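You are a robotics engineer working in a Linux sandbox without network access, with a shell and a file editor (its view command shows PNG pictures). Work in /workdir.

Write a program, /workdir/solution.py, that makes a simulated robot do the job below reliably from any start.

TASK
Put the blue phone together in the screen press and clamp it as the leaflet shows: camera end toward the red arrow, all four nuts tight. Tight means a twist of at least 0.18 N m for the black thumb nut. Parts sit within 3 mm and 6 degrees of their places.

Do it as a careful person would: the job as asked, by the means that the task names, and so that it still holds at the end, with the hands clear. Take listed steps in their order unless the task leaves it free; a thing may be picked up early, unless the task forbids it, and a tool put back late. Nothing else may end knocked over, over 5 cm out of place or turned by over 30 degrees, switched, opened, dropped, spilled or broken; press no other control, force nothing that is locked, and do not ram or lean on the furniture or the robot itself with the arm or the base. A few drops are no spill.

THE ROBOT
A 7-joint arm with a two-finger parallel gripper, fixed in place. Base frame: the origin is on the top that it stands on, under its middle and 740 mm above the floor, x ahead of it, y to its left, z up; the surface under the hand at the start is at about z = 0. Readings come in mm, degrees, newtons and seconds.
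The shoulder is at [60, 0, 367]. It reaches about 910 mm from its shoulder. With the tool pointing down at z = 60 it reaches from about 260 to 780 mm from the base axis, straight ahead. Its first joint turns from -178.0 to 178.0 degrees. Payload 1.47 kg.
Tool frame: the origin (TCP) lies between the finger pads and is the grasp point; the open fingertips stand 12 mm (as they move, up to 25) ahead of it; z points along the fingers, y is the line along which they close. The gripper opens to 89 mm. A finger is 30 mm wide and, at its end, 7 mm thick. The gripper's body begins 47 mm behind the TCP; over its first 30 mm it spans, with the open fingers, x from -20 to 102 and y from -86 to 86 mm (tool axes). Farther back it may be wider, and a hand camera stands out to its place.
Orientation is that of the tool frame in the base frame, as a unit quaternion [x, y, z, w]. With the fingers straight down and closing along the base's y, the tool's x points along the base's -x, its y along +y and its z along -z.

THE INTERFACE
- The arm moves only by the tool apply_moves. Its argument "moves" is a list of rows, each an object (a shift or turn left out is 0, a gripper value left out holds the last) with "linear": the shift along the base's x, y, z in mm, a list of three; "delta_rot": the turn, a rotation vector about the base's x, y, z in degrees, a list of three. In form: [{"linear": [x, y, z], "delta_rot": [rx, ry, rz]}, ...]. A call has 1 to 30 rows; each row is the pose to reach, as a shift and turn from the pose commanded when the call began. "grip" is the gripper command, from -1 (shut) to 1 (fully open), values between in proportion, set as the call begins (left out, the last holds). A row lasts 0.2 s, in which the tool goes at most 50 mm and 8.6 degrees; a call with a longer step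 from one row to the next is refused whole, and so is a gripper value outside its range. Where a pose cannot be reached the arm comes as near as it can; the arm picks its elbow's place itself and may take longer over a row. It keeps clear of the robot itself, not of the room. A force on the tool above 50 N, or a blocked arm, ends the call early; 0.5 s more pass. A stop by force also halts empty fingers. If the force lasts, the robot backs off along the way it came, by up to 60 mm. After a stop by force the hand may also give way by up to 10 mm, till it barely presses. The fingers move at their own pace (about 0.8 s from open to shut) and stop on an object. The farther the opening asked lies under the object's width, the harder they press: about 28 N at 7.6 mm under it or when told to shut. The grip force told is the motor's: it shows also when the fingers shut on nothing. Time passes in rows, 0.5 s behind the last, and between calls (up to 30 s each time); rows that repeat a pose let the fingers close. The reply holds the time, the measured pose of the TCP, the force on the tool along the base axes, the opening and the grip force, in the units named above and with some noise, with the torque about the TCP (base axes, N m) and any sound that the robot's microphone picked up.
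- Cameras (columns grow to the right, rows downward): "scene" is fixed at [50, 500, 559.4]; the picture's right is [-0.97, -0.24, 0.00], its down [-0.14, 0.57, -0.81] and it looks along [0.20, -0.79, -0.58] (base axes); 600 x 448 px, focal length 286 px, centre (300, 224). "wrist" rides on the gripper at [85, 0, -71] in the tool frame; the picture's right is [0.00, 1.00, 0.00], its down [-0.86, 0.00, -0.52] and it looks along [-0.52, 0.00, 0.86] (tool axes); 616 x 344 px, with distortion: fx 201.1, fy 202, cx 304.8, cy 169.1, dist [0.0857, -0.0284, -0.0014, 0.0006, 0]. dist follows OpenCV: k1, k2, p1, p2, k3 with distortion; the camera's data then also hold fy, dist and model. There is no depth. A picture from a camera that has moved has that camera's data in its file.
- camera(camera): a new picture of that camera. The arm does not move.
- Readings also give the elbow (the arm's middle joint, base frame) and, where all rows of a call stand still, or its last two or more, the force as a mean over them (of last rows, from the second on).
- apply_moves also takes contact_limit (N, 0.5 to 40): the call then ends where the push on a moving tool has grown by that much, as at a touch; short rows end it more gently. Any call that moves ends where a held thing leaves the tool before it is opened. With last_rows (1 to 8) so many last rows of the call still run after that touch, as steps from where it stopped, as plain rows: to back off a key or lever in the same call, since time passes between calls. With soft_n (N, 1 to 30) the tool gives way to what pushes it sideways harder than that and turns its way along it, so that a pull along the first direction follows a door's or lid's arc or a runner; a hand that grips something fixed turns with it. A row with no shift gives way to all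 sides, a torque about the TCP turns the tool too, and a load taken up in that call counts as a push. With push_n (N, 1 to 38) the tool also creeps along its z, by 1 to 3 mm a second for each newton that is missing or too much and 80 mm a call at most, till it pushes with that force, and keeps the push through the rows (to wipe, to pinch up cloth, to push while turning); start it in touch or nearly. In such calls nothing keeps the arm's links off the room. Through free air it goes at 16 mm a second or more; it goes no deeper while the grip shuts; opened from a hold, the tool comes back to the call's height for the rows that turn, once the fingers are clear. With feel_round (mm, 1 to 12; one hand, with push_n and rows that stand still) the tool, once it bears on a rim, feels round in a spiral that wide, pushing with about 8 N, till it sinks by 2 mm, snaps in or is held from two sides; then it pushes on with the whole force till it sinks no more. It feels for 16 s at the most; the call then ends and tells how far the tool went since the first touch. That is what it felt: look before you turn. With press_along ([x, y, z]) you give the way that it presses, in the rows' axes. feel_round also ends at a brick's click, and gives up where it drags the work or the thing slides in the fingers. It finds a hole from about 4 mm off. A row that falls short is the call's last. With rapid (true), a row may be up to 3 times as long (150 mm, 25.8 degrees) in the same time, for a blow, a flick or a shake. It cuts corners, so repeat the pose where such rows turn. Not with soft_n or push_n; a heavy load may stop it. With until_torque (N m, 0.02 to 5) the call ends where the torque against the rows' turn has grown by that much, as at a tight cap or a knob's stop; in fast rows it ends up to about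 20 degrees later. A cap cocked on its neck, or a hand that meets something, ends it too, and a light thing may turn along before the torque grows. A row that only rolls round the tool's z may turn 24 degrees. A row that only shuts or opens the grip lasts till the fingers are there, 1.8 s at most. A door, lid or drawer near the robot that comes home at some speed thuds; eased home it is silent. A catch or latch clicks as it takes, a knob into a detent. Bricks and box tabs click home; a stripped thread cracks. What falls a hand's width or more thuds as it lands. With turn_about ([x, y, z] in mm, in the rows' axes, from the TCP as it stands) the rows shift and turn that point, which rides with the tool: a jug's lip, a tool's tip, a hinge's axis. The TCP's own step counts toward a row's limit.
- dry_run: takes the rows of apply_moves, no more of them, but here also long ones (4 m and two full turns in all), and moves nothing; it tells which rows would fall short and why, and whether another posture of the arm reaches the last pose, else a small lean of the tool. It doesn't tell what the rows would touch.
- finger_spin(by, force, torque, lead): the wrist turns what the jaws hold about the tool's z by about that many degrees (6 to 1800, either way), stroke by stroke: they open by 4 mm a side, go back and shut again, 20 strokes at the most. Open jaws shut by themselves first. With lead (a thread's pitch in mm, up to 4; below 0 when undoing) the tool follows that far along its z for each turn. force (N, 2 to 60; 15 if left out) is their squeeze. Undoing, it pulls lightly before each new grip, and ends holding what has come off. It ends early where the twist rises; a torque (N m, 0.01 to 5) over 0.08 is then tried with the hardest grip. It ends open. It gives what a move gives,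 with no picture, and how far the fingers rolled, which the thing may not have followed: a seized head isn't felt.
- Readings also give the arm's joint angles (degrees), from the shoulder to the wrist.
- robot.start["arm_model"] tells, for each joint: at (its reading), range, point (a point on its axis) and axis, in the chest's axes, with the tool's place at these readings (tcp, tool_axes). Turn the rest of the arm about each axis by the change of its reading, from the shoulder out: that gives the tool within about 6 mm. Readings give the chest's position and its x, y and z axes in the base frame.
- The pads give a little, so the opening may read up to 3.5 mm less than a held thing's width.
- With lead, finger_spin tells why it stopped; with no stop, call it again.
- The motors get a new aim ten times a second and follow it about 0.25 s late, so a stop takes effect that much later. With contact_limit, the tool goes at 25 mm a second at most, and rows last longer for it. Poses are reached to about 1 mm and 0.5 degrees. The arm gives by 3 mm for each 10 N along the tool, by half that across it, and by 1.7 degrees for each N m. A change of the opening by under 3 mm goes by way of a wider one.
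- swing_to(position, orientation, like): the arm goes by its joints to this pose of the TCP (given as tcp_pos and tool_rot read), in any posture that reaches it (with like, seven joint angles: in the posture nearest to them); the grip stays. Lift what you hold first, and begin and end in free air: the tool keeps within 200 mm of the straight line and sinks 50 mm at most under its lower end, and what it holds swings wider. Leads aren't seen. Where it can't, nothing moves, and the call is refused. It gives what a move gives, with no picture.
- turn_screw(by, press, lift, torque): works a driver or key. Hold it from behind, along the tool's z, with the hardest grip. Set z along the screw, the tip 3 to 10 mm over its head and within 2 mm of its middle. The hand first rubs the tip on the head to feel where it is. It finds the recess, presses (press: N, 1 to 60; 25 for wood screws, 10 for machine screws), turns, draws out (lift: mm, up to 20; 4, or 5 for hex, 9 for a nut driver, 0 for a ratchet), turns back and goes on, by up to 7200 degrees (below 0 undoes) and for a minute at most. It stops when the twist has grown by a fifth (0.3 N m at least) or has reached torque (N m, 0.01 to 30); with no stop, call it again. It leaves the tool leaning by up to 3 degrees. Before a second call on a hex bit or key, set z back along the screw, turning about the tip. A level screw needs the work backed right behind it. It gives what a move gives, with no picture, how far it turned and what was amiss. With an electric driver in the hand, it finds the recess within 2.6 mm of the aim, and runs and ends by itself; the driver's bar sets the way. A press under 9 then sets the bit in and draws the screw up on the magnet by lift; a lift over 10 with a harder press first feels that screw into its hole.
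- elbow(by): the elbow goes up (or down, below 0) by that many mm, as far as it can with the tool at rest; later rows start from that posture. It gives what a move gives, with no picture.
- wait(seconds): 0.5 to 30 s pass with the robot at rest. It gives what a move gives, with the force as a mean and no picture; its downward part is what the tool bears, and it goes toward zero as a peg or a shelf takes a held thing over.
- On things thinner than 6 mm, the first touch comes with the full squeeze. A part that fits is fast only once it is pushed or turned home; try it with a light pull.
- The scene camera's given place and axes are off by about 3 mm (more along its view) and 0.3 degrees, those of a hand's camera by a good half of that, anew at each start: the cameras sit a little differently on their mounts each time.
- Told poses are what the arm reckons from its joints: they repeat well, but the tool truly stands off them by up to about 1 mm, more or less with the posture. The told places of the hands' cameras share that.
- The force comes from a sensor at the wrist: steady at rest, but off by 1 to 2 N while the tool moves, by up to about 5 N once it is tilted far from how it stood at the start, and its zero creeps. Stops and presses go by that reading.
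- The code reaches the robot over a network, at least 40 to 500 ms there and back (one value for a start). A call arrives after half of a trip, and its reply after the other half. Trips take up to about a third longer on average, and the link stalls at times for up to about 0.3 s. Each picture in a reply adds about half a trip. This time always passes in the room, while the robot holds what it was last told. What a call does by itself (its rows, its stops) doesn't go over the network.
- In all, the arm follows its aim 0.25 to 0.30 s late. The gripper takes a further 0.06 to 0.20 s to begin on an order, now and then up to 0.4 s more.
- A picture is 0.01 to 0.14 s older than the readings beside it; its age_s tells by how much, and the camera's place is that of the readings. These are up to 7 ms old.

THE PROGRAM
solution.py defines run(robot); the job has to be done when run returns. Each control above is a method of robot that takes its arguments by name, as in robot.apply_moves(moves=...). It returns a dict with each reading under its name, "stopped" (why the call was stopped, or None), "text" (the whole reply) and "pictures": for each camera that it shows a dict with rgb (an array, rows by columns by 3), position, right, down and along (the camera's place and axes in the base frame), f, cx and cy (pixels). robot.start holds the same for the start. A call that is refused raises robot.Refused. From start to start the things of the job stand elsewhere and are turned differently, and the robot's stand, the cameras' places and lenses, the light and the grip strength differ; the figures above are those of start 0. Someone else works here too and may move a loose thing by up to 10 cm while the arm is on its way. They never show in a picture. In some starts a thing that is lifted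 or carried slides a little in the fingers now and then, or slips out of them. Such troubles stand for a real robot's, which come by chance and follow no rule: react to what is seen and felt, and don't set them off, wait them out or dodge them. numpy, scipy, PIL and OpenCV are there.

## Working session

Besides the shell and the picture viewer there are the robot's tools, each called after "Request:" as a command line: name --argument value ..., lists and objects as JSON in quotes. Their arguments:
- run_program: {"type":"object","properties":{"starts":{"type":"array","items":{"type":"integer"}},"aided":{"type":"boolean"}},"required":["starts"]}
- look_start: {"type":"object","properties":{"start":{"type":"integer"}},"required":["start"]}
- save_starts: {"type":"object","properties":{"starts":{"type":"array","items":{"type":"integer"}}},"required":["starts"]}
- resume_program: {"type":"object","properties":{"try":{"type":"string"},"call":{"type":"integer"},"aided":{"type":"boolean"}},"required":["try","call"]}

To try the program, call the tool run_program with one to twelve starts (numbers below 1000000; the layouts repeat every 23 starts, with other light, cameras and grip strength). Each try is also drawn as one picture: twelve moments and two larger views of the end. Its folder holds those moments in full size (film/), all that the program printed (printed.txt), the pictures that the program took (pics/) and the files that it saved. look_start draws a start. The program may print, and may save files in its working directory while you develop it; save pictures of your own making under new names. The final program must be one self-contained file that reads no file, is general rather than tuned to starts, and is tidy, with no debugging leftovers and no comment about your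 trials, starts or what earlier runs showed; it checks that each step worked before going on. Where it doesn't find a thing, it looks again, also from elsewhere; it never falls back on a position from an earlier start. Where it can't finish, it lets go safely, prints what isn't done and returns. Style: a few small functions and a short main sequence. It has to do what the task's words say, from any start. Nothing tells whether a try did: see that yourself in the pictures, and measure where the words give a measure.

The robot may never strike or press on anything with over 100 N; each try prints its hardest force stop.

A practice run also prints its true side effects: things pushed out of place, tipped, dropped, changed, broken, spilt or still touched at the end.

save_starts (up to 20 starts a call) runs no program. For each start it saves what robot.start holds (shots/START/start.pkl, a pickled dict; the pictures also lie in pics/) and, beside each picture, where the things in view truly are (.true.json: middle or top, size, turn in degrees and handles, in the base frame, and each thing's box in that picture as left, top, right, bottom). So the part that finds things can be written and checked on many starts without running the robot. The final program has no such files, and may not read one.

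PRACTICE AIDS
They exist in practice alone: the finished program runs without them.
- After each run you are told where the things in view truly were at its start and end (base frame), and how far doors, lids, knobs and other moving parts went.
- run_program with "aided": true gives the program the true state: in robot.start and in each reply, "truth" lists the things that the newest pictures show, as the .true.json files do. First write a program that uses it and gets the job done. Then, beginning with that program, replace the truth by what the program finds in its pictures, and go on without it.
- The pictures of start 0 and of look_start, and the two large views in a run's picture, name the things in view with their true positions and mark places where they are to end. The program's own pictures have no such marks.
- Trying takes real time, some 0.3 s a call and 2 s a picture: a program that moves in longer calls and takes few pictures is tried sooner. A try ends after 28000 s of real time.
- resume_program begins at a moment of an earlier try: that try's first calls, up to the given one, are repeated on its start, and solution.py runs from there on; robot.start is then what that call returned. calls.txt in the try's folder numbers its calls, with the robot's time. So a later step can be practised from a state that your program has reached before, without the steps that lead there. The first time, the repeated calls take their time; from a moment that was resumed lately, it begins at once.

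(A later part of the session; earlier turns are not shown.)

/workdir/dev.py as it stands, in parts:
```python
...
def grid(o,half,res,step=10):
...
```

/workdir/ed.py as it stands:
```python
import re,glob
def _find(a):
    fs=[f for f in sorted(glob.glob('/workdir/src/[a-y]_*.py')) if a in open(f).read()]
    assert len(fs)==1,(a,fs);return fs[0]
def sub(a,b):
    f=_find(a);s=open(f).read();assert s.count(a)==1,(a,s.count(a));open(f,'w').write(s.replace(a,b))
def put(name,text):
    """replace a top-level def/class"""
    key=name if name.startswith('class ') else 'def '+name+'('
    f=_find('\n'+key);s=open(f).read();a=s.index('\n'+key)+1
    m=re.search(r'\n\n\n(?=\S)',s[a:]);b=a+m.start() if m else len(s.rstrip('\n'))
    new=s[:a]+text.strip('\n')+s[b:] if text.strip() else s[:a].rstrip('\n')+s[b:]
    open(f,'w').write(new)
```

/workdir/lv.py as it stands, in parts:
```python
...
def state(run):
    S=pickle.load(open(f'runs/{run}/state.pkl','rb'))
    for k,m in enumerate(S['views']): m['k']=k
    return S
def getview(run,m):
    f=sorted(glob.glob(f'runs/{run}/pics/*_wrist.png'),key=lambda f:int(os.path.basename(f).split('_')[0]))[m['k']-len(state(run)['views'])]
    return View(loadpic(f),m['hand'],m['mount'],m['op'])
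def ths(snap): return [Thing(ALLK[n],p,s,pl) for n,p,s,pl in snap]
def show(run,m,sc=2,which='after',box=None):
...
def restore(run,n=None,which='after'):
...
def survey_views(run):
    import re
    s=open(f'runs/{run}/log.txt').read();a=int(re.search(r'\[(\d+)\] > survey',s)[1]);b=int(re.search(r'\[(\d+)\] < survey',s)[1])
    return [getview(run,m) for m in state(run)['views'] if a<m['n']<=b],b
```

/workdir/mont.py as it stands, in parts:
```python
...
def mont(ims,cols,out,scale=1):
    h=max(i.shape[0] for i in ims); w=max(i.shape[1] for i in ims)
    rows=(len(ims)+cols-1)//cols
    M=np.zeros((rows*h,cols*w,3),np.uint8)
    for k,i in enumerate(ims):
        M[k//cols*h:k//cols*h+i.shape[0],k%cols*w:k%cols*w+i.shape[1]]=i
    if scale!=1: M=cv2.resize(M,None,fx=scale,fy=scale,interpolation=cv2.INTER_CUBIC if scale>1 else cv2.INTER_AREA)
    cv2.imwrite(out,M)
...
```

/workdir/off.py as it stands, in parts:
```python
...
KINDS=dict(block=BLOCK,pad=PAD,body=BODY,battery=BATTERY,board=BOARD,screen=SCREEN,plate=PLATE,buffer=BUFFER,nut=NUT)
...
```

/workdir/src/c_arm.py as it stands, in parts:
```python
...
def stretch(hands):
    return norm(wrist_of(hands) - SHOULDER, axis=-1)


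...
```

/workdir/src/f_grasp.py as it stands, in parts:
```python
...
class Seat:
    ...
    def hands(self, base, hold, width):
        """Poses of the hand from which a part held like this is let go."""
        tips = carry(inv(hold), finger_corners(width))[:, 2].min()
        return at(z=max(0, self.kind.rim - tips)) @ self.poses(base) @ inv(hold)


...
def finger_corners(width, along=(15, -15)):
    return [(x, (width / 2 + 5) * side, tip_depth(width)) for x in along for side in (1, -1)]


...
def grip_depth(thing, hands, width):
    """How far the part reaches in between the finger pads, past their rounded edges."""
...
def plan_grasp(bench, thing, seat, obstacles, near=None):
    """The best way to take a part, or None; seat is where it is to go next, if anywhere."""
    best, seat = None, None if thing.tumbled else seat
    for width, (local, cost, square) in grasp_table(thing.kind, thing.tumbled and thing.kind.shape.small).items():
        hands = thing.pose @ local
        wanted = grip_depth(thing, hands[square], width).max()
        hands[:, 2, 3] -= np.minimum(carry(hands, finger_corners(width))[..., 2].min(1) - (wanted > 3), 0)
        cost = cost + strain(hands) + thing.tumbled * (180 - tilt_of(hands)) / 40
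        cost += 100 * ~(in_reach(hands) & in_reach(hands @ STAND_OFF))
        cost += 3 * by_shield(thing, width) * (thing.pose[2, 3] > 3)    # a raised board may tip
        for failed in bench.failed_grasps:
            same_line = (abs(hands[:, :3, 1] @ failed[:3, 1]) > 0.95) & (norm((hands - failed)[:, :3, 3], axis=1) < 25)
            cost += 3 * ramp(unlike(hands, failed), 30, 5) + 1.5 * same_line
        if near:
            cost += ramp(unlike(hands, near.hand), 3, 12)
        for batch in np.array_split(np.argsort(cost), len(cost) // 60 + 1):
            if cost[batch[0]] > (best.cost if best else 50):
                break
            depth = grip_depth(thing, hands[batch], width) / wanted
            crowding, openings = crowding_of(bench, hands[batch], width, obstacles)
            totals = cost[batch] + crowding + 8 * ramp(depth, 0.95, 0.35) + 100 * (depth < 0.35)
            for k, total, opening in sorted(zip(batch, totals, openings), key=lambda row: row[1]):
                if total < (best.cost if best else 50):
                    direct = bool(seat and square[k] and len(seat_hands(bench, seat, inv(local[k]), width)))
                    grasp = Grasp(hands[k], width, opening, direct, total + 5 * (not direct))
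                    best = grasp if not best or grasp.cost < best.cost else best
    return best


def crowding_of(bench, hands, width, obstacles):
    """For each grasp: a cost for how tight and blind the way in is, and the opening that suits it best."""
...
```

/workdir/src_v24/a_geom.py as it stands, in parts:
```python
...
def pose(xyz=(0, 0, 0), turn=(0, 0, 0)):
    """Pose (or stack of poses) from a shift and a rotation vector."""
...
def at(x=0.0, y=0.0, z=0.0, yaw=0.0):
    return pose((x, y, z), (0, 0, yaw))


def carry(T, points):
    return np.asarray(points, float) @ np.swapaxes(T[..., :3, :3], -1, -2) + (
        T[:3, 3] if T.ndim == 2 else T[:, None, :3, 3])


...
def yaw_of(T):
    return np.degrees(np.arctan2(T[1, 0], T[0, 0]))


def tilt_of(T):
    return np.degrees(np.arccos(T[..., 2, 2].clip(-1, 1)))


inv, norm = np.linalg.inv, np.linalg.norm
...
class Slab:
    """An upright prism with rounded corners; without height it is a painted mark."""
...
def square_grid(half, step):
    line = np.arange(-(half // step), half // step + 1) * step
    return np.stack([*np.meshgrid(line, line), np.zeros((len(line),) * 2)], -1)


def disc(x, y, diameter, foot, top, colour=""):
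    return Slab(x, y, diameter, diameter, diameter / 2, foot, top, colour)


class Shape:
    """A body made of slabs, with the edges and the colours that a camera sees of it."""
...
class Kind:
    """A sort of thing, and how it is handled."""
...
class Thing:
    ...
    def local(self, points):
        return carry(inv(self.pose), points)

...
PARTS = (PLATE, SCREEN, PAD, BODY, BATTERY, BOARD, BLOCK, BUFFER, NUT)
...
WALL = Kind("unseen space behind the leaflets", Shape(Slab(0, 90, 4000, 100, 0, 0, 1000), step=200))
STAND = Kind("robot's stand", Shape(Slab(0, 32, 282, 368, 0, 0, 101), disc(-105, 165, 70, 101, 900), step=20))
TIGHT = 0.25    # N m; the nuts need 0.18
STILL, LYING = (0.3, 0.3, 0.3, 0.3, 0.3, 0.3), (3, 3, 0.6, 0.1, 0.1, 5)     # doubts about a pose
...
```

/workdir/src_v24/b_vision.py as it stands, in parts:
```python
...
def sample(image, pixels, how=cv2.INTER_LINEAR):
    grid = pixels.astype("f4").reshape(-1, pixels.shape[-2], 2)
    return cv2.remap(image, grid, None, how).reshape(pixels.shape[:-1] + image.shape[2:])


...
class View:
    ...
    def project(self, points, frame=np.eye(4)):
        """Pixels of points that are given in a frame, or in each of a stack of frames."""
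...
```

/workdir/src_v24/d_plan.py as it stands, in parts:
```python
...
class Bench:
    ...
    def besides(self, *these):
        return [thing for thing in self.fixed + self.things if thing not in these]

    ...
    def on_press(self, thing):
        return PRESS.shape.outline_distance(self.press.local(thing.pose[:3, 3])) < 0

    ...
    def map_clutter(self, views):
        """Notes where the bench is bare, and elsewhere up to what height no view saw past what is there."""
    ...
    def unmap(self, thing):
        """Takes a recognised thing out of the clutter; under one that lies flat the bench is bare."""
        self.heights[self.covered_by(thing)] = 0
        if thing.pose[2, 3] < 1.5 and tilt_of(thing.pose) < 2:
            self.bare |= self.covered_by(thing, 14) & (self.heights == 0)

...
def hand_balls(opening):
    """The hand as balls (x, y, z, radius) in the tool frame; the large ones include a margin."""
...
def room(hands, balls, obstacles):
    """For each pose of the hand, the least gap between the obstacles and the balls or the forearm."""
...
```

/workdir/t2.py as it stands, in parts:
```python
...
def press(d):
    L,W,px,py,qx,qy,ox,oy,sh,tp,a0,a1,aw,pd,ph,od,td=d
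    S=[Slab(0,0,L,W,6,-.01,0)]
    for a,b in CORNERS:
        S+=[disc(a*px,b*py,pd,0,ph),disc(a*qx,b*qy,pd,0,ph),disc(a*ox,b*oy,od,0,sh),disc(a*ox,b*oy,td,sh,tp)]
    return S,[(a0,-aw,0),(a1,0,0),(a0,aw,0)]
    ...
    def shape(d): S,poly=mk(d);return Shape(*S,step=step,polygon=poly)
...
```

View /workdir/tmp/a.png

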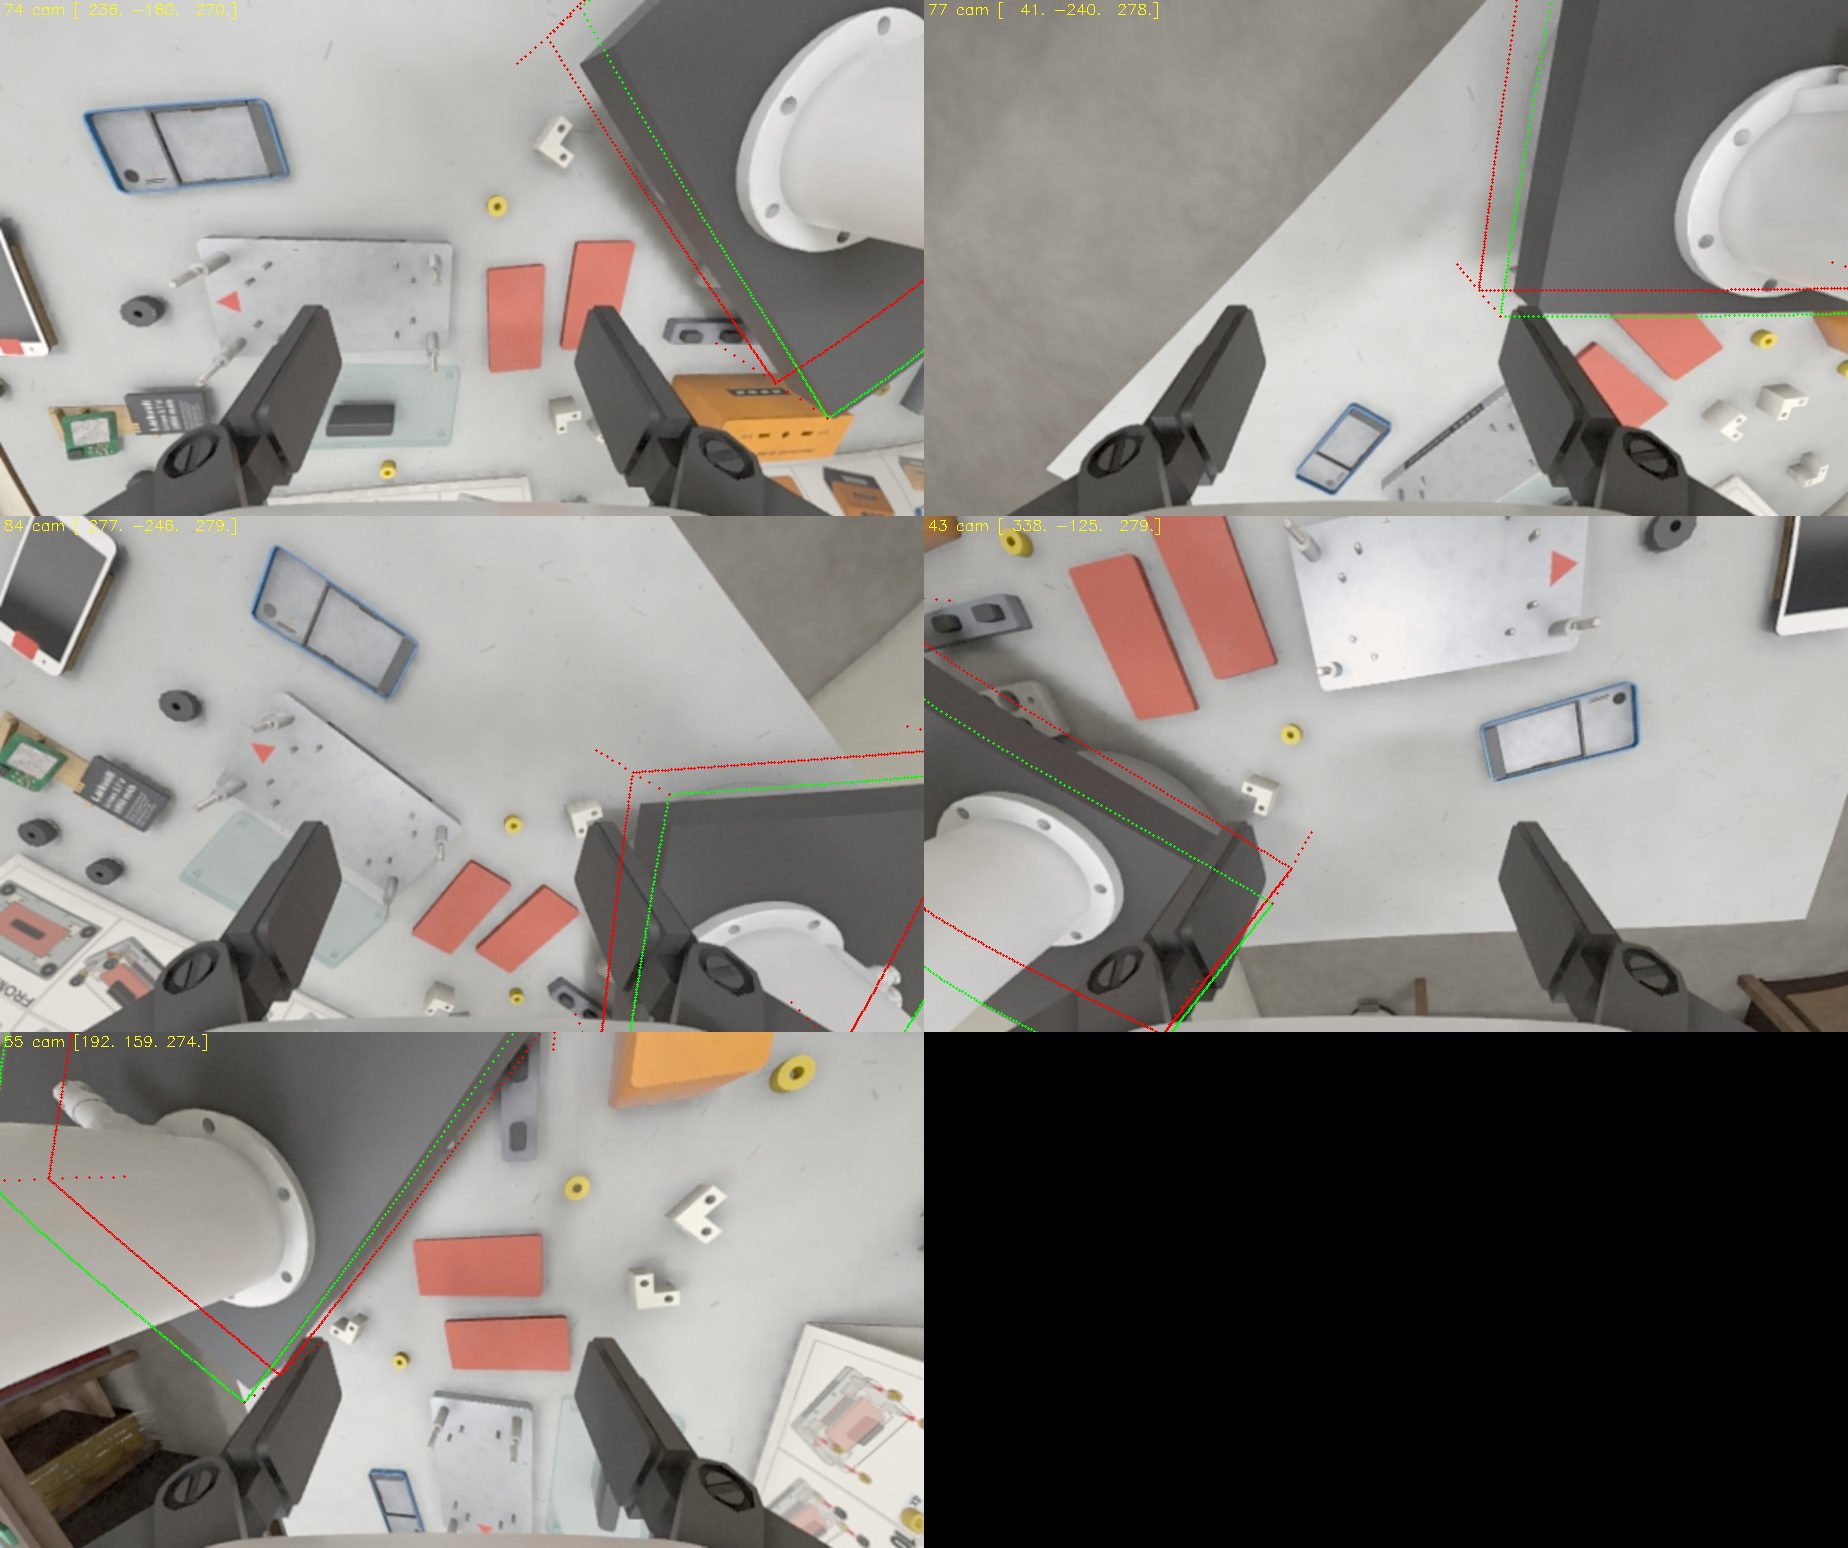

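```bash
cd /workdir && cp -r src src_v30 && python3 - <<'EOF'
from ed import *
sub('''STAND = Kind("robot's stand", Shape(Slab(0, 32, 282, 368, 0, 0, 101), disc(-105, 165, 70, 101, 900), step=20))''',
'''STAND = Kind("robot's stand", Shape(
    Slab(0, 40, 282, 352, 0, 59, 101), disc(0, 0, 220, 0, 59), disc(-105, 165, 70, 101, 900), step=20))''')
EOF
cat > gr.py <<'EOF'
from lv import *
run,n,kn=sys.argv[1],int(sys.argv[2]),sys.argv[3]
a,bench,m=restore(run,n);thing=min((t for t in bench.things if t.kind is KINDS[kn] and not t.placed),key=lambda t:norm((t.pose-m['hand'])[:2,3]));obstacles=bench.besides(thing)
if os.environ.get('REMAP'):
    vs,k=survey_views(run);now=bench.things;bench.heights[:]=0;bench.things=[t for t in ths([x for x in state(run)['views'] if x['n']<=k][-1]['after']) if t.kind in PARTS];bench.map_clutter(vs);bench.things=now
thing.pose=at(z=-carry(thing.pose,thing.kind.shape.rim)[:,2].min(initial=0))@thing.pose
thing.tumbled=bool(os.environ.get('TUM'))
bench.unmap(thing)
print('pose',thing.pose[:3,3].round(1),'tilt',tilt_of(thing.pose).round(1),'in press',bench.press.local(thing.pose[:3,3]).round(1))
for k in range(int(os.environ.get('N',3))):
    g=plan_grasp(bench,thing,None,obstacles)
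    if not g: print('none');break
    print('   tot %.1f w %d op %d elev %.0f st %.0f depth %.1f crowd %.1f gap %.1f'%(g.cost-5,g.width,g.opening,tilt_of(g.hand)-90,stretch(g.hand),grip_depth(thing,g.hand[None],g.width)[0],crowding_of(bench,g.hand[None],g.width,obstacles)[0][0],room(g.hand[None],hand_balls(g.opening),obstacles)[0]),g.hand[:3,3].round(),thing.local(g.hand[:3,3]).round(),(inv(thing.pose)@g.hand)[:2,2].round(2),'yaw %.0f'%yaw_of(g.hand))
    bench.failed_grasps.append(g.hand)
c=((thing.pose[:3,3]-bench.grid[0,0])[:2]/4).astype(int)
ims=[]
for ch in (1.0-bench.bare,bench.heights/67):
    im=cv2.cvtColor(cv2.resize((255-255*ch[c[1]-30:c[1]+30,c[0]-30:c[0]+30]).astype('u1'),None,fx=6,fy=6,interpolation=0),8)
    for t in bench.things:
        for p in carry(t.pose,t.kind.shape.rim): cv2.circle(im,tuple((((p-bench.grid[0,0])[:2]/4-c+30.5)*6).astype(int).tolist()),1,(0,160,0))
    ims.append(im[::-1])
ims.append(cv2.resize(show(run,m,1.4),(645,360)))
cv2.imwrite('tmp/a.png',np.hstack(ims))
EOF
REMAP=1 python3 gr.py 030_start134 205 block; cp tmp/a.png tmp/b.png; TUM=1 python3 gr.py 030_start141 287 pad; python3 -c "
import cv2,numpy as np
cv2.imwrite('tmp/a.png',np.vstack([cv2.imread('tmp/b.png'),cv2.imread('tmp/a.png')]))"
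```

```text
pose [153.3 -87.1   0. ] tilt 0.0 in press [-185.  -143.5    0. ]
   tot 2.9 w 28 op 40 elev 66 st 163 depth 5.5 crowd 0.5 gap 7.6 [165. -84.  30.] [-0. 12. 30.] [ 0.   -0.41] yaw 15
   tot 7.4 w 28 op 40 elev 66 st 163 depth 5.5 crowd 0.5 gap 7.6 [165. -84.  30.] [-0. 12. 30.] [ 0.   -0.41] yaw 15
   tot 11.1 w 28 op 40 elev 66 st 185 depth 5.5 crowd 2.9 gap 1.3 [161. -92.  33.] [ 7.  6. 33.] [-0.35 -0.21] yaw -161
pose [234.  146.3  20.8] tilt 23.5 in press [-1.  -5.9 20.8]
none
```

View /workdir/tmp/a.png

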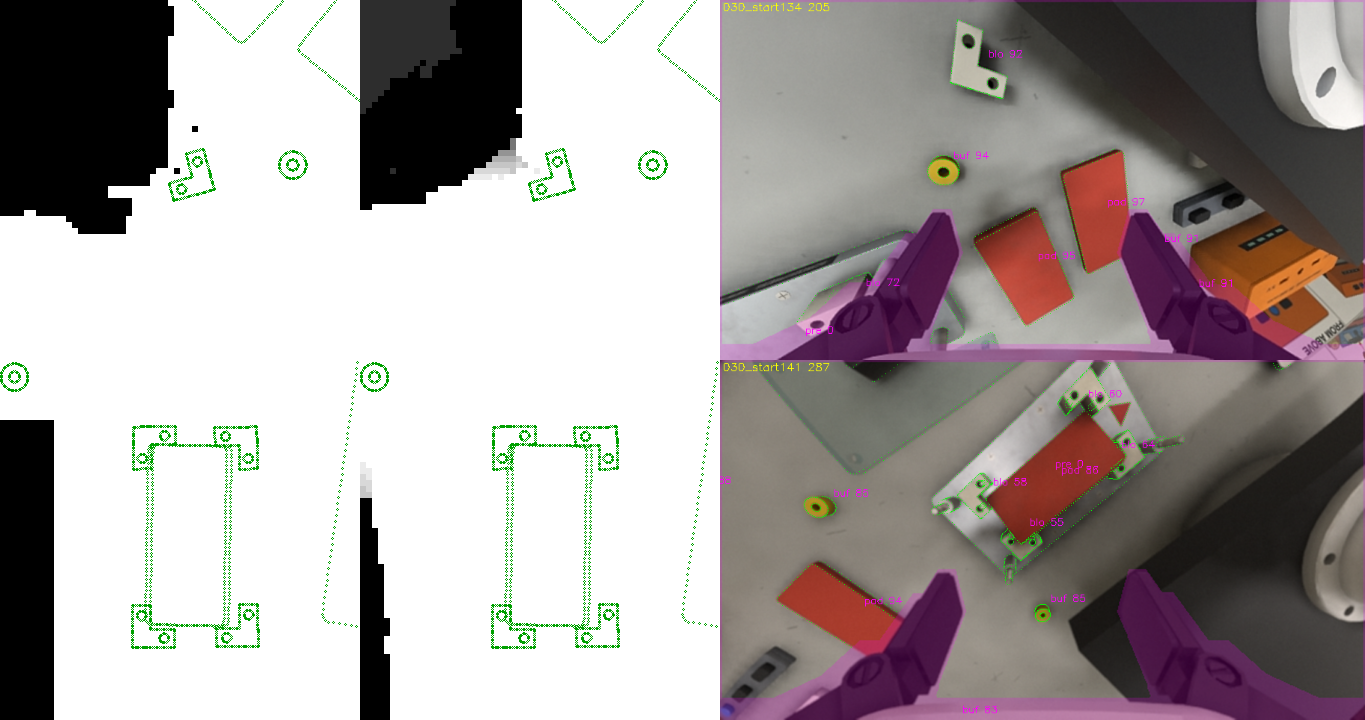

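```bash
cd /workdir && python3 - <<'EOF'
from ed import *
sub('''        hands[:, 2, 3] -= np.minimum(carry(hands, finger_corners(width))[..., 2].min(1) - (wanted > 3), 0)
''','''        floor = 14 if bench.on_press(thing) else 1 if wanted > 3 else 0
        hands[:, 2, 3] += (floor - carry(hands, finger_corners(width))[..., 2].min(1)).clip(0)
''')
EOF
N=5 TUM=1 python3 gr.py 030_start141 287 pad; grep -n "def measure" -A32 src/b_vision.py; grep -n "def find_attitude" -A36 src/b_vision.py; ./lg.sh 030_start141 255 300 170 | head -70
```

```text
pose [234.  146.3  20.8] tilt 23.5 in press [-1.  -5.9 20.8]
   tot 13.5 w 57 op 69 elev 80 st 198 depth 1.8 crowd 0.3 gap 3.2 [237. 138.  41.] [ 8. -5. 19.] [-0.    0.24] yaw -91
   tot 15.0 w 57 op 69 elev 80 st 198 depth 1.8 crowd 0.3 gap 3.2 [237. 138.  41.] [ 8. -5. 19.] [0.   0.24] yaw 89
   tot 18.3 w 57 op 69 elev 80 st 190 depth 1.8 crowd 0.3 gap 3.2 [237. 122.  41.] [24. -5. 19.] [-0.    0.24] yaw -91
   tot 19.8 w 57 op 69 elev 80 st 190 depth 1.8 crowd 0.3 gap 3.2 [237. 122.  41.] [24. -5. 19.] [0.   0.24] yaw 89
   tot 24.1 w 57 op 69 elev 75 st 171 depth 1.8 crowd 0.2 gap 3.3 [237. 123.  43.] [23. -6. 21.] [-0.21  0.24] yaw 87
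284:def measure(thing, views, others=()):
285-    """Turns a rough pose into an exact one, flat unless the views say otherwise; returns how sure it is."""
286-    if thing.tumbled:
287-        best = refine(thing, views, TUMBLED, others)
288-        thing.pose, thing.sureness = best.pose, best.sureness
289-        return thing.sureness
290-    top, level = carry(thing.pose, thing.kind.shape.slabs[0].top * UP), thing.pose[2, 3]
291-    flat = at(*top[:2], level * (level > 11), yaw_of(thing.pose))
292-    best = refine(Thing(thing.kind, flat), views, LYING, others)
293-    for turn in thing.kind.lookalike:
294-        if 0.2 < best.sureness < 0.8:
295-            best = max(best, refine(Thing(thing.kind, flat @ at(yaw=turn)), views, LYING, others), key=sureness_of)
296-    for start in (best, thing):
297-        free = refine(start, views, LEANING, others) if start.sureness > 0.2 and best.sureness < 0.88 else best
298-        if free.sureness > best.sureness + (0.2 if thing.kind.shape.small else 0.05):
299-            best = free
300-    thing.pose, thing.sureness = best.pose, best.sureness
301-    return thing.sureness
302-
303-
304-def spot_specks(kind, views, middle, known, others):
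305-    """Places in space, the likeliest first, where the views agree on a patch of the kind's tint and size."""
306-    grid = np.concatenate([square_grid(160, 3) + [*middle[:2], z] for z in range(2, 78, 5)])
307-    total, count = 0, 0
308-    for view in views:
309-        image = view.maps[kind.shape.tint].copy()
310-        for thing in known:
311-            pixels = view.project(thing.kind.shape.rim, thing.pose)
312-            cv2.fillConvexPoly(image, cv2.convexHull(pixels.round().astype("i4")), 0)
313-        shown = view.shows(grid, others)
314-        total, count = total + shown * np.log(sample(image, view.project(grid)) + 0.02), count + shown
315-    agreed = np.dstack(np.split(np.exp(total / np.maximum(count, 1)) * ramp(count, 0.5, 2), 16))
316-    radius = min(kind.shape.size, 35) / 3
325:def find_attitude(kind, speck, views, others):
326-    """The part at a speck, in whichever attitude fits the views best and rests on something."""
327-    shape, guesses = kind.shape, []
328-    doubt = np.array([2 + shape.size / 10] * 3 + [12] * 3)
329-    spins = range(0, kind.period or 1, 45 if shape.small else 90)
330-    for (tilt, spin), yaw in product([(0, 0), *product(kind.tilts, spins)], range(0, 360, 30)):
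331-        turned = at(*speck, yaw) @ pose(turn=(tilt, 0, 0)) @ at(z=-shape.height / 2, yaw=spin)
332-        guesses.append(Thing(kind, turned, tumbled=True))
333-        guesses[-1].sureness = search_pose(guesses[-1], views, doubt, counts=(200, 120, 100))
334-    for count, share in ((16, 0.7), (6, 0.4)):
335-        best = sorted(guesses, key=sureness_of)[-count:]
336-        guesses = [refine(guess, views, share * doubt, others) for guess in best]
337-    for guess in guesses:
338-        rim = carry(guess.pose, shape.rim)
339-        gap = min([rim[:, 2].min()] + [other.distance(rim).min() for other in others])
340-        guess.sureness -= 0.1 * ramp(abs(gap), 1, 4) * shape.small
341-    return max(guesses, key=sureness_of)
342-
343-
344-def spot_press(view):
345-    """(Score, pose) for each red speck that may be the arrow on the press's plain metal base."""
346-    _, _, stats, middles = cv2.connectedComponentsWithStats((view.maps["red"] > 0.3).astype("u1"))
347-    logs, line = np.log(view.rgb + 10), np.linspace(-1, 1, 25)
348-    for middle, area in zip(middles[1:], stats[1:, 4]):
349-        arrow, right, below = view.on_level(middle + [(0, 0), (1, 0), (0, 1)], 12)
350-        if not 50 < area * norm(np.cross(right - arrow, below - arrow)) < 350 or norm(arrow) > 900:
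351-            continue
352-        poses = pose(arrow, np.arange(0, 360, 1.5)[:, None] * [0, 0, 1]) @ at(-86, 0, -12)
353-
354-        def colours(x, y):
355-            points = np.stack(np.broadcast_arrays(x, y, 12), -1).reshape(-1, 3)
356-            return sample(logs, view.project(points, poses))
357-
358-        steps = [colours(90 * line, s * 53) - colours(90 * line, s * 59) for s in (1, -1)]
359-        steps += [colours(s * 99, 45 * line) - colours(s * 105, 45 * line) for s in (1, -1)]
360-        face = colours(np.linspace(-90, 65, 20)[:, None], np.linspace(-48, 48, 10))
361-        tint, light = face - face.mean(2, keepdims=True), face.mean(2)
[255] mv 12 {} 441.6 [184.3,279.4,117.9] F [-1.3,-0.1,0.8] op 88.4 0.3 j57 -57 95 
[256] look (244.3,305.1,207.5 y-68.0 t163.0)
[256] < inspect [ pad(241.4,307.8,0.0 y166.1 t0.0)s0.95] pad(241.4,307.8,0.0 y166.1 t0.0)s0.95
[256] > leaflet_shift pad(241.4,307.8,0.0 y166.1 t0.0)s0.95 prop(556.1,131.6,130.1 y-89.5 t60.0)s0.00 
[256] < leaflet_shift 0.00 pad(241.4,307.8,0.0 y166.1 t0.0)s0.95 prop(556.1,131.6,130.1 y-89.5 t60.0)s0.00
[257] mv 3 {'grip': 0.55} 445.3 [184.4,279.4,117.8] F [-1.4,-0.4,0.8] op 68.5 0.1 j57 -57 95 
[259] mv 25 {} 451.1 [240.8,308.1,72.5] F [-0.8,-0.2,0.6] op 68.5 0.1 j57 -11 -97 
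[260] mv 1 {'cl': 6} 452.4 [241.0,307.0,57.2] F [-0.4,-0.3,0.3] op 68.5 0.1 j57 -14 -96 
[261] look (158.2,326.1,128.4 y75.9 t149.1)
[261] < close_in {hand=(242.0,307.7,22.9 y166.2 t180.0) width=57 opening=69 direct=True cost=0.00} pad(242.0,307.7,0.0 y166.2 t0.0)s0.95
[262] mv 12 {'cl': 4} 455.7 [241.9,307.5,22.7] F [-0.5,-0.1,0.6] op 68.5 0.2 j57 -17 -93 
[263] mv 3 {'grip': 0.06} 457.3 [241.8,307.4,22.8] F [-0.2,0.3,1.3] op 56.7 26.4 j57 -17 -93 
[264] mv 3 {'cl': 12} 458.5 [240.9,307.5,36.7] F [-0.7,-0.3,-0.1] op 56.7 26.4 j57 -16 -93 
[264] < pick None pad(241.0,307.5,13.9 y166.0 t0.0)s0.95
[266] mv 22 {} 464.1 [239.0,145.2,95.2] F [-0.2,0.1,0.0] op 56.7 26.6 j57 7 -55 
[267] mv 2 {'cl': 6} 465.6 [239.6,145.2,79.0] F [-0.4,0.3,0.0] op 46.4 0.0 j57 2 -52 row 2: the held thing left the tool; the commanded pose is now the measured one
[268] mv 3 {'grip': 0.04} 466.9 [239.5,145.4,79.2] F [-0.5,-0.1,0.5] op 46.4 0.1 j57 1 -52 
[268] ! insert Lost('the press pad slipped out of the fingers')
[268] > search_near press pad [240. 145.2 58. ] arr(1,4,4) 
[270] mv 10 {} 469.8 [244.8,198.3,159.2] F [-0.2,-0.4,0.1] op 46.4 0.1 j57 27 -105 
[272] look (213.6,253.0,250.1 y31.2 t164.3)
[274] mv 12 {} 474.8 [257.0,11.6,170.9] F [0.1,-0.2,0.2] op 88.8 0.0 j57 0 -110 
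[275] look (253.4,80.2,258.0 y17.7 t158.5)
[277] mv 27 {} 481.2 [301.9,147.6,165.7] F [-0.8,0.2,0.6] op 88.8 0.1 j57 17 51 
[278] elbow 0 {'by': 200} 482.2 [301.7,147.4,165.4] F [-1.2,0.3,0.3] op 88.8 0.1 j57 11 55 
[279] look (368.1,118.0,249.2 y-115.6 t158.2)
[279] < search_near None
[280] look (368.1,118.0,249.2 y-115.6 t158.2)
[282] mv 9 {} 487.3 [172.7,197.3,134.5] F [-1.0,-0.1,0.1] op 88.8 0.0 j57 17 98 
[283] elbow 0 {'by': 200} 488.5 [172.8,197.7,134.7] F [-0.9,0.6,0.3] op 88.8 0.0 j57 0 110 
[284] look (226.2,168.4,227.4 y-127.6 t165.4)
[284] < misfit 5.00 pad(234.3,146.0,21.8 y-91.1 t25.0)s0.93
[286] mv 5 {} 490.9 [204.8,200.7,137.4] F [-1.0,0.4,0.2] op 88.8 0.1 j57 -3 106 
[287] look (260.5,167.5,227.4 y-130.1 t162.9)
[287] < inspect [ pad(234.0,146.3,20.8 y-90.9 t23.5)s0.86] pad(234.0,146.3,20.8 y-90.9 t23.5)s0.86
[287] > leaflet_shift pad(234.0,146.3,20.8 y-90.9 t23.5)s0.86 prop(556.1,131.6,130.1 y-89.5 t60.0)s0.00 
[287] < leaflet_shift 0 pad(234.0,146.3,20.8 y-90.9 t23.5)s0.86 prop(556.1,131.6,130.1 y-89.5 t60.0)s0.00
[287] ! close_in Setback('no way to take the press pad')
[288] look (260.5,167.5,227.4 y-130.1 t162.9)
[290] mv 5 {} 511.1 [200.6,201.5,138.6] F [-0.9,-0.1,-0.1] op 88.8 0.1 j57 0 114 
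[291] look (246.7,155.9,228.6 y-140.6 t163.2)
[291] < misfit 5.05 pad(234.4,146.2,21.5 y-91.0 t25.3)s0.90
[293] mv 5 {} 513.4 [185.5,194.6,140.2] F [-0.8,0.2,0.1] op 88.8 0.1 j57 4 109 
[294] look (237.7,154.6,229.5 y-135.5 t162.5)
[294] < inspect [ pad(234.6,146.2,21.4 y-90.9 t25.1)s0.93] pad(234.6,146.2,21.4 y-90.9 t25.1)s0.93
[294] > leaflet_shift pad(234.6,146.2,21.4 y-90.9 t25.1)s0.93 prop(556.1,131.6,130.1 y-89.5 t60.0)s0.00 
[294] < leaflet_shift 0 pad(234.6,146.2,21.4 y-90.9 t25.1)s0.93 prop(556.1,131.6,130.1 y-89.5 t60.0)s0.00
[294] ! close_in Setback('no way to take the press pad')
[295] look (237.7,154.6,229.5 y-135.5 t162.5)
[297] mv 5 {} 532.6 [197.9,205.9,138.9] F [-0.6,0.1,-0.2] op 88.8 0.0 j57 2 114 
[298] look (243.5,158.7,228.3 y-139.4 t162.8)
[298] < misfit 5.04 pad(234.5,146.1,21.4 y-90.9 t25.2)s0.94
[300] mv 5 {} 535.0 [207.9,194.0,143.5] F [-0.7,0.4,-0.4] op 88.8 0.1 j57 4 106 
```

```bash
cd /workdir && grep -n "< inspect.*scre" runs/030_start146/log.txt | cut -c1-130 | head -20; cat > top.py <<'EOF'
"""top.py RUN kind level n... : rectified views around the first-view part"""
from lv import *
run,kn,level=sys.argv[1],sys.argv[2],float(sys.argv[3]);ims=[];F=None
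for n in sys.argv[4:]:
    a,b,m=restore(run,int(n));t=min((t for t in b.things if t.kind is KINDS[kn] and not t.placed),key=lambda t:norm((t.pose-m['hand'])[:2,3]))
    F=at(*t.pose[:2,3],level,yaw_of(t.pose)) if F is None else F
    v=getview(run,m);g=square_grid(110,0.4);im=sample(v.rgb,v.project(carry(F,g)))[:,:,::-1].astype('u1').copy()
    for k in range(-100,101,20): 
        p=int((k+110)/0.4);im[p,::6]=(0,255,255) if k else (0,0,255);im[::6,p]=(0,255,255) if k else (0,0,255)
    ims.append(im[::-1].copy())
mont(ims,3,'tmp/a.png')
EOF
n=$(grep "< inspect.*scre" runs/030_start146/log.txt | head -1 | sed 's/\].*//;s/\[//'); python3 top.py 030_start146 screen 9 $n 549
```

```text
629:[375] < inspect [ screen(634.3,-256.5,7.2 y47.3 t14.2)s0.94] screen(634.3,-256.5,7.2 y47.3 t14.2)s0.94 cpu 3.3
658:[390] < inspect [ screen(638.1,-259.9,6.8 y45.2 t13.2)s0.93] screen(638.1,-259.9,6.8 y45.2 t13.2)s0.93 cpu 3.5
693:[410] < inspect [ screen(643.1,-263.3,5.9 y44.7 t11.6)s0.94] screen(643.1,-263.3,5.9 y44.7 t11.6)s0.94 cpu 3.3
722:[425] < inspect [ screen(647.4,-267.0,5.3 y45.3 t10.3)s0.93] screen(647.4,-267.0,5.3 y45.3 t10.3)s0.93 cpu 3.5
752:[442] < inspect [ screen(647.8,-266.9,5.4 y45.2 t10.2)s0.92] screen(647.8,-266.9,5.4 y45.2 t10.2)s0.92 cpu 3.8
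787:[462] < inspect [ screen(647.7,-266.3,5.2 y44.9 t10.4)s0.94] screen(647.7,-266.3,5.2 y44.9 t10.4)s0.94 cpu 3.5
832:[495] < inspect [ screen(650.3,-268.1,5.1 y46.6 t9.8)s0.93] screen(650.3,-268.1,5.1 y46.6 t9.8)s0.93 cpu 3.3
878:[529] < inspect [ screen(652.1,-267.7,5.0 y48.1 t9.9)s0.93] screen(652.1,-267.7,5.0 y48.1 t9.9)s0.93 cpu 3.1
907:[544] < inspect [ screen(656.0,-269.8,0.0 y46.5 t0.0)s0.92] screen(656.0,-269.8,0.0 y46.5 t0.0)s0.92 cpu 2.6
933:[556] < inspect [ screen(656.0,-269.9,0.0 y46.4 t0.0)s0.93] screen(656.0,-269.9,0.0 y46.4 t0.0)s0.93 cpu 2.7
959:[568] < inspect [ screen(655.9,-269.9,0.0 y46.4 t0.0)s0.90] screen(655.9,-269.9,0.0 y46.4 t0.0)s0.90 cpu 2.7
985:[580] < inspect [ screen(655.8,-269.8,0.0 y46.5 t0.0)s0.90] screen(655.8,-269.8,0.0 y46.5 t0.0)s0.90 cpu 2.8
1011:[592] < inspect [ screen(655.6,-269.9,0.0 y46.5 t0.0)s0.92] screen(655.6,-269.9,0.0 y46.5 t0.0)s0.92 cpu 2.7
1037:[604] < inspect [ screen(655.7,-269.9,0.0 y46.4 t0.0)s0.92] screen(655.7,-269.9,0.0 y46.4 t0.0)s0.92 cpu 2.6
1063:[616] < inspect [ screen(655.6,-269.9,0.0 y46.5 t0.0)s0.91] screen(655.6,-269.9,0.0 y46.5 t0.0)s0.91 cpu 2.7
1101:[637] < inspect [ screen(441.8,-358.4,0.0 y52.3 t0.0)s0.89] screen(441.8,-358.4,0.0 y52.3 t0.0)s0.89 cpu 2.9
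```

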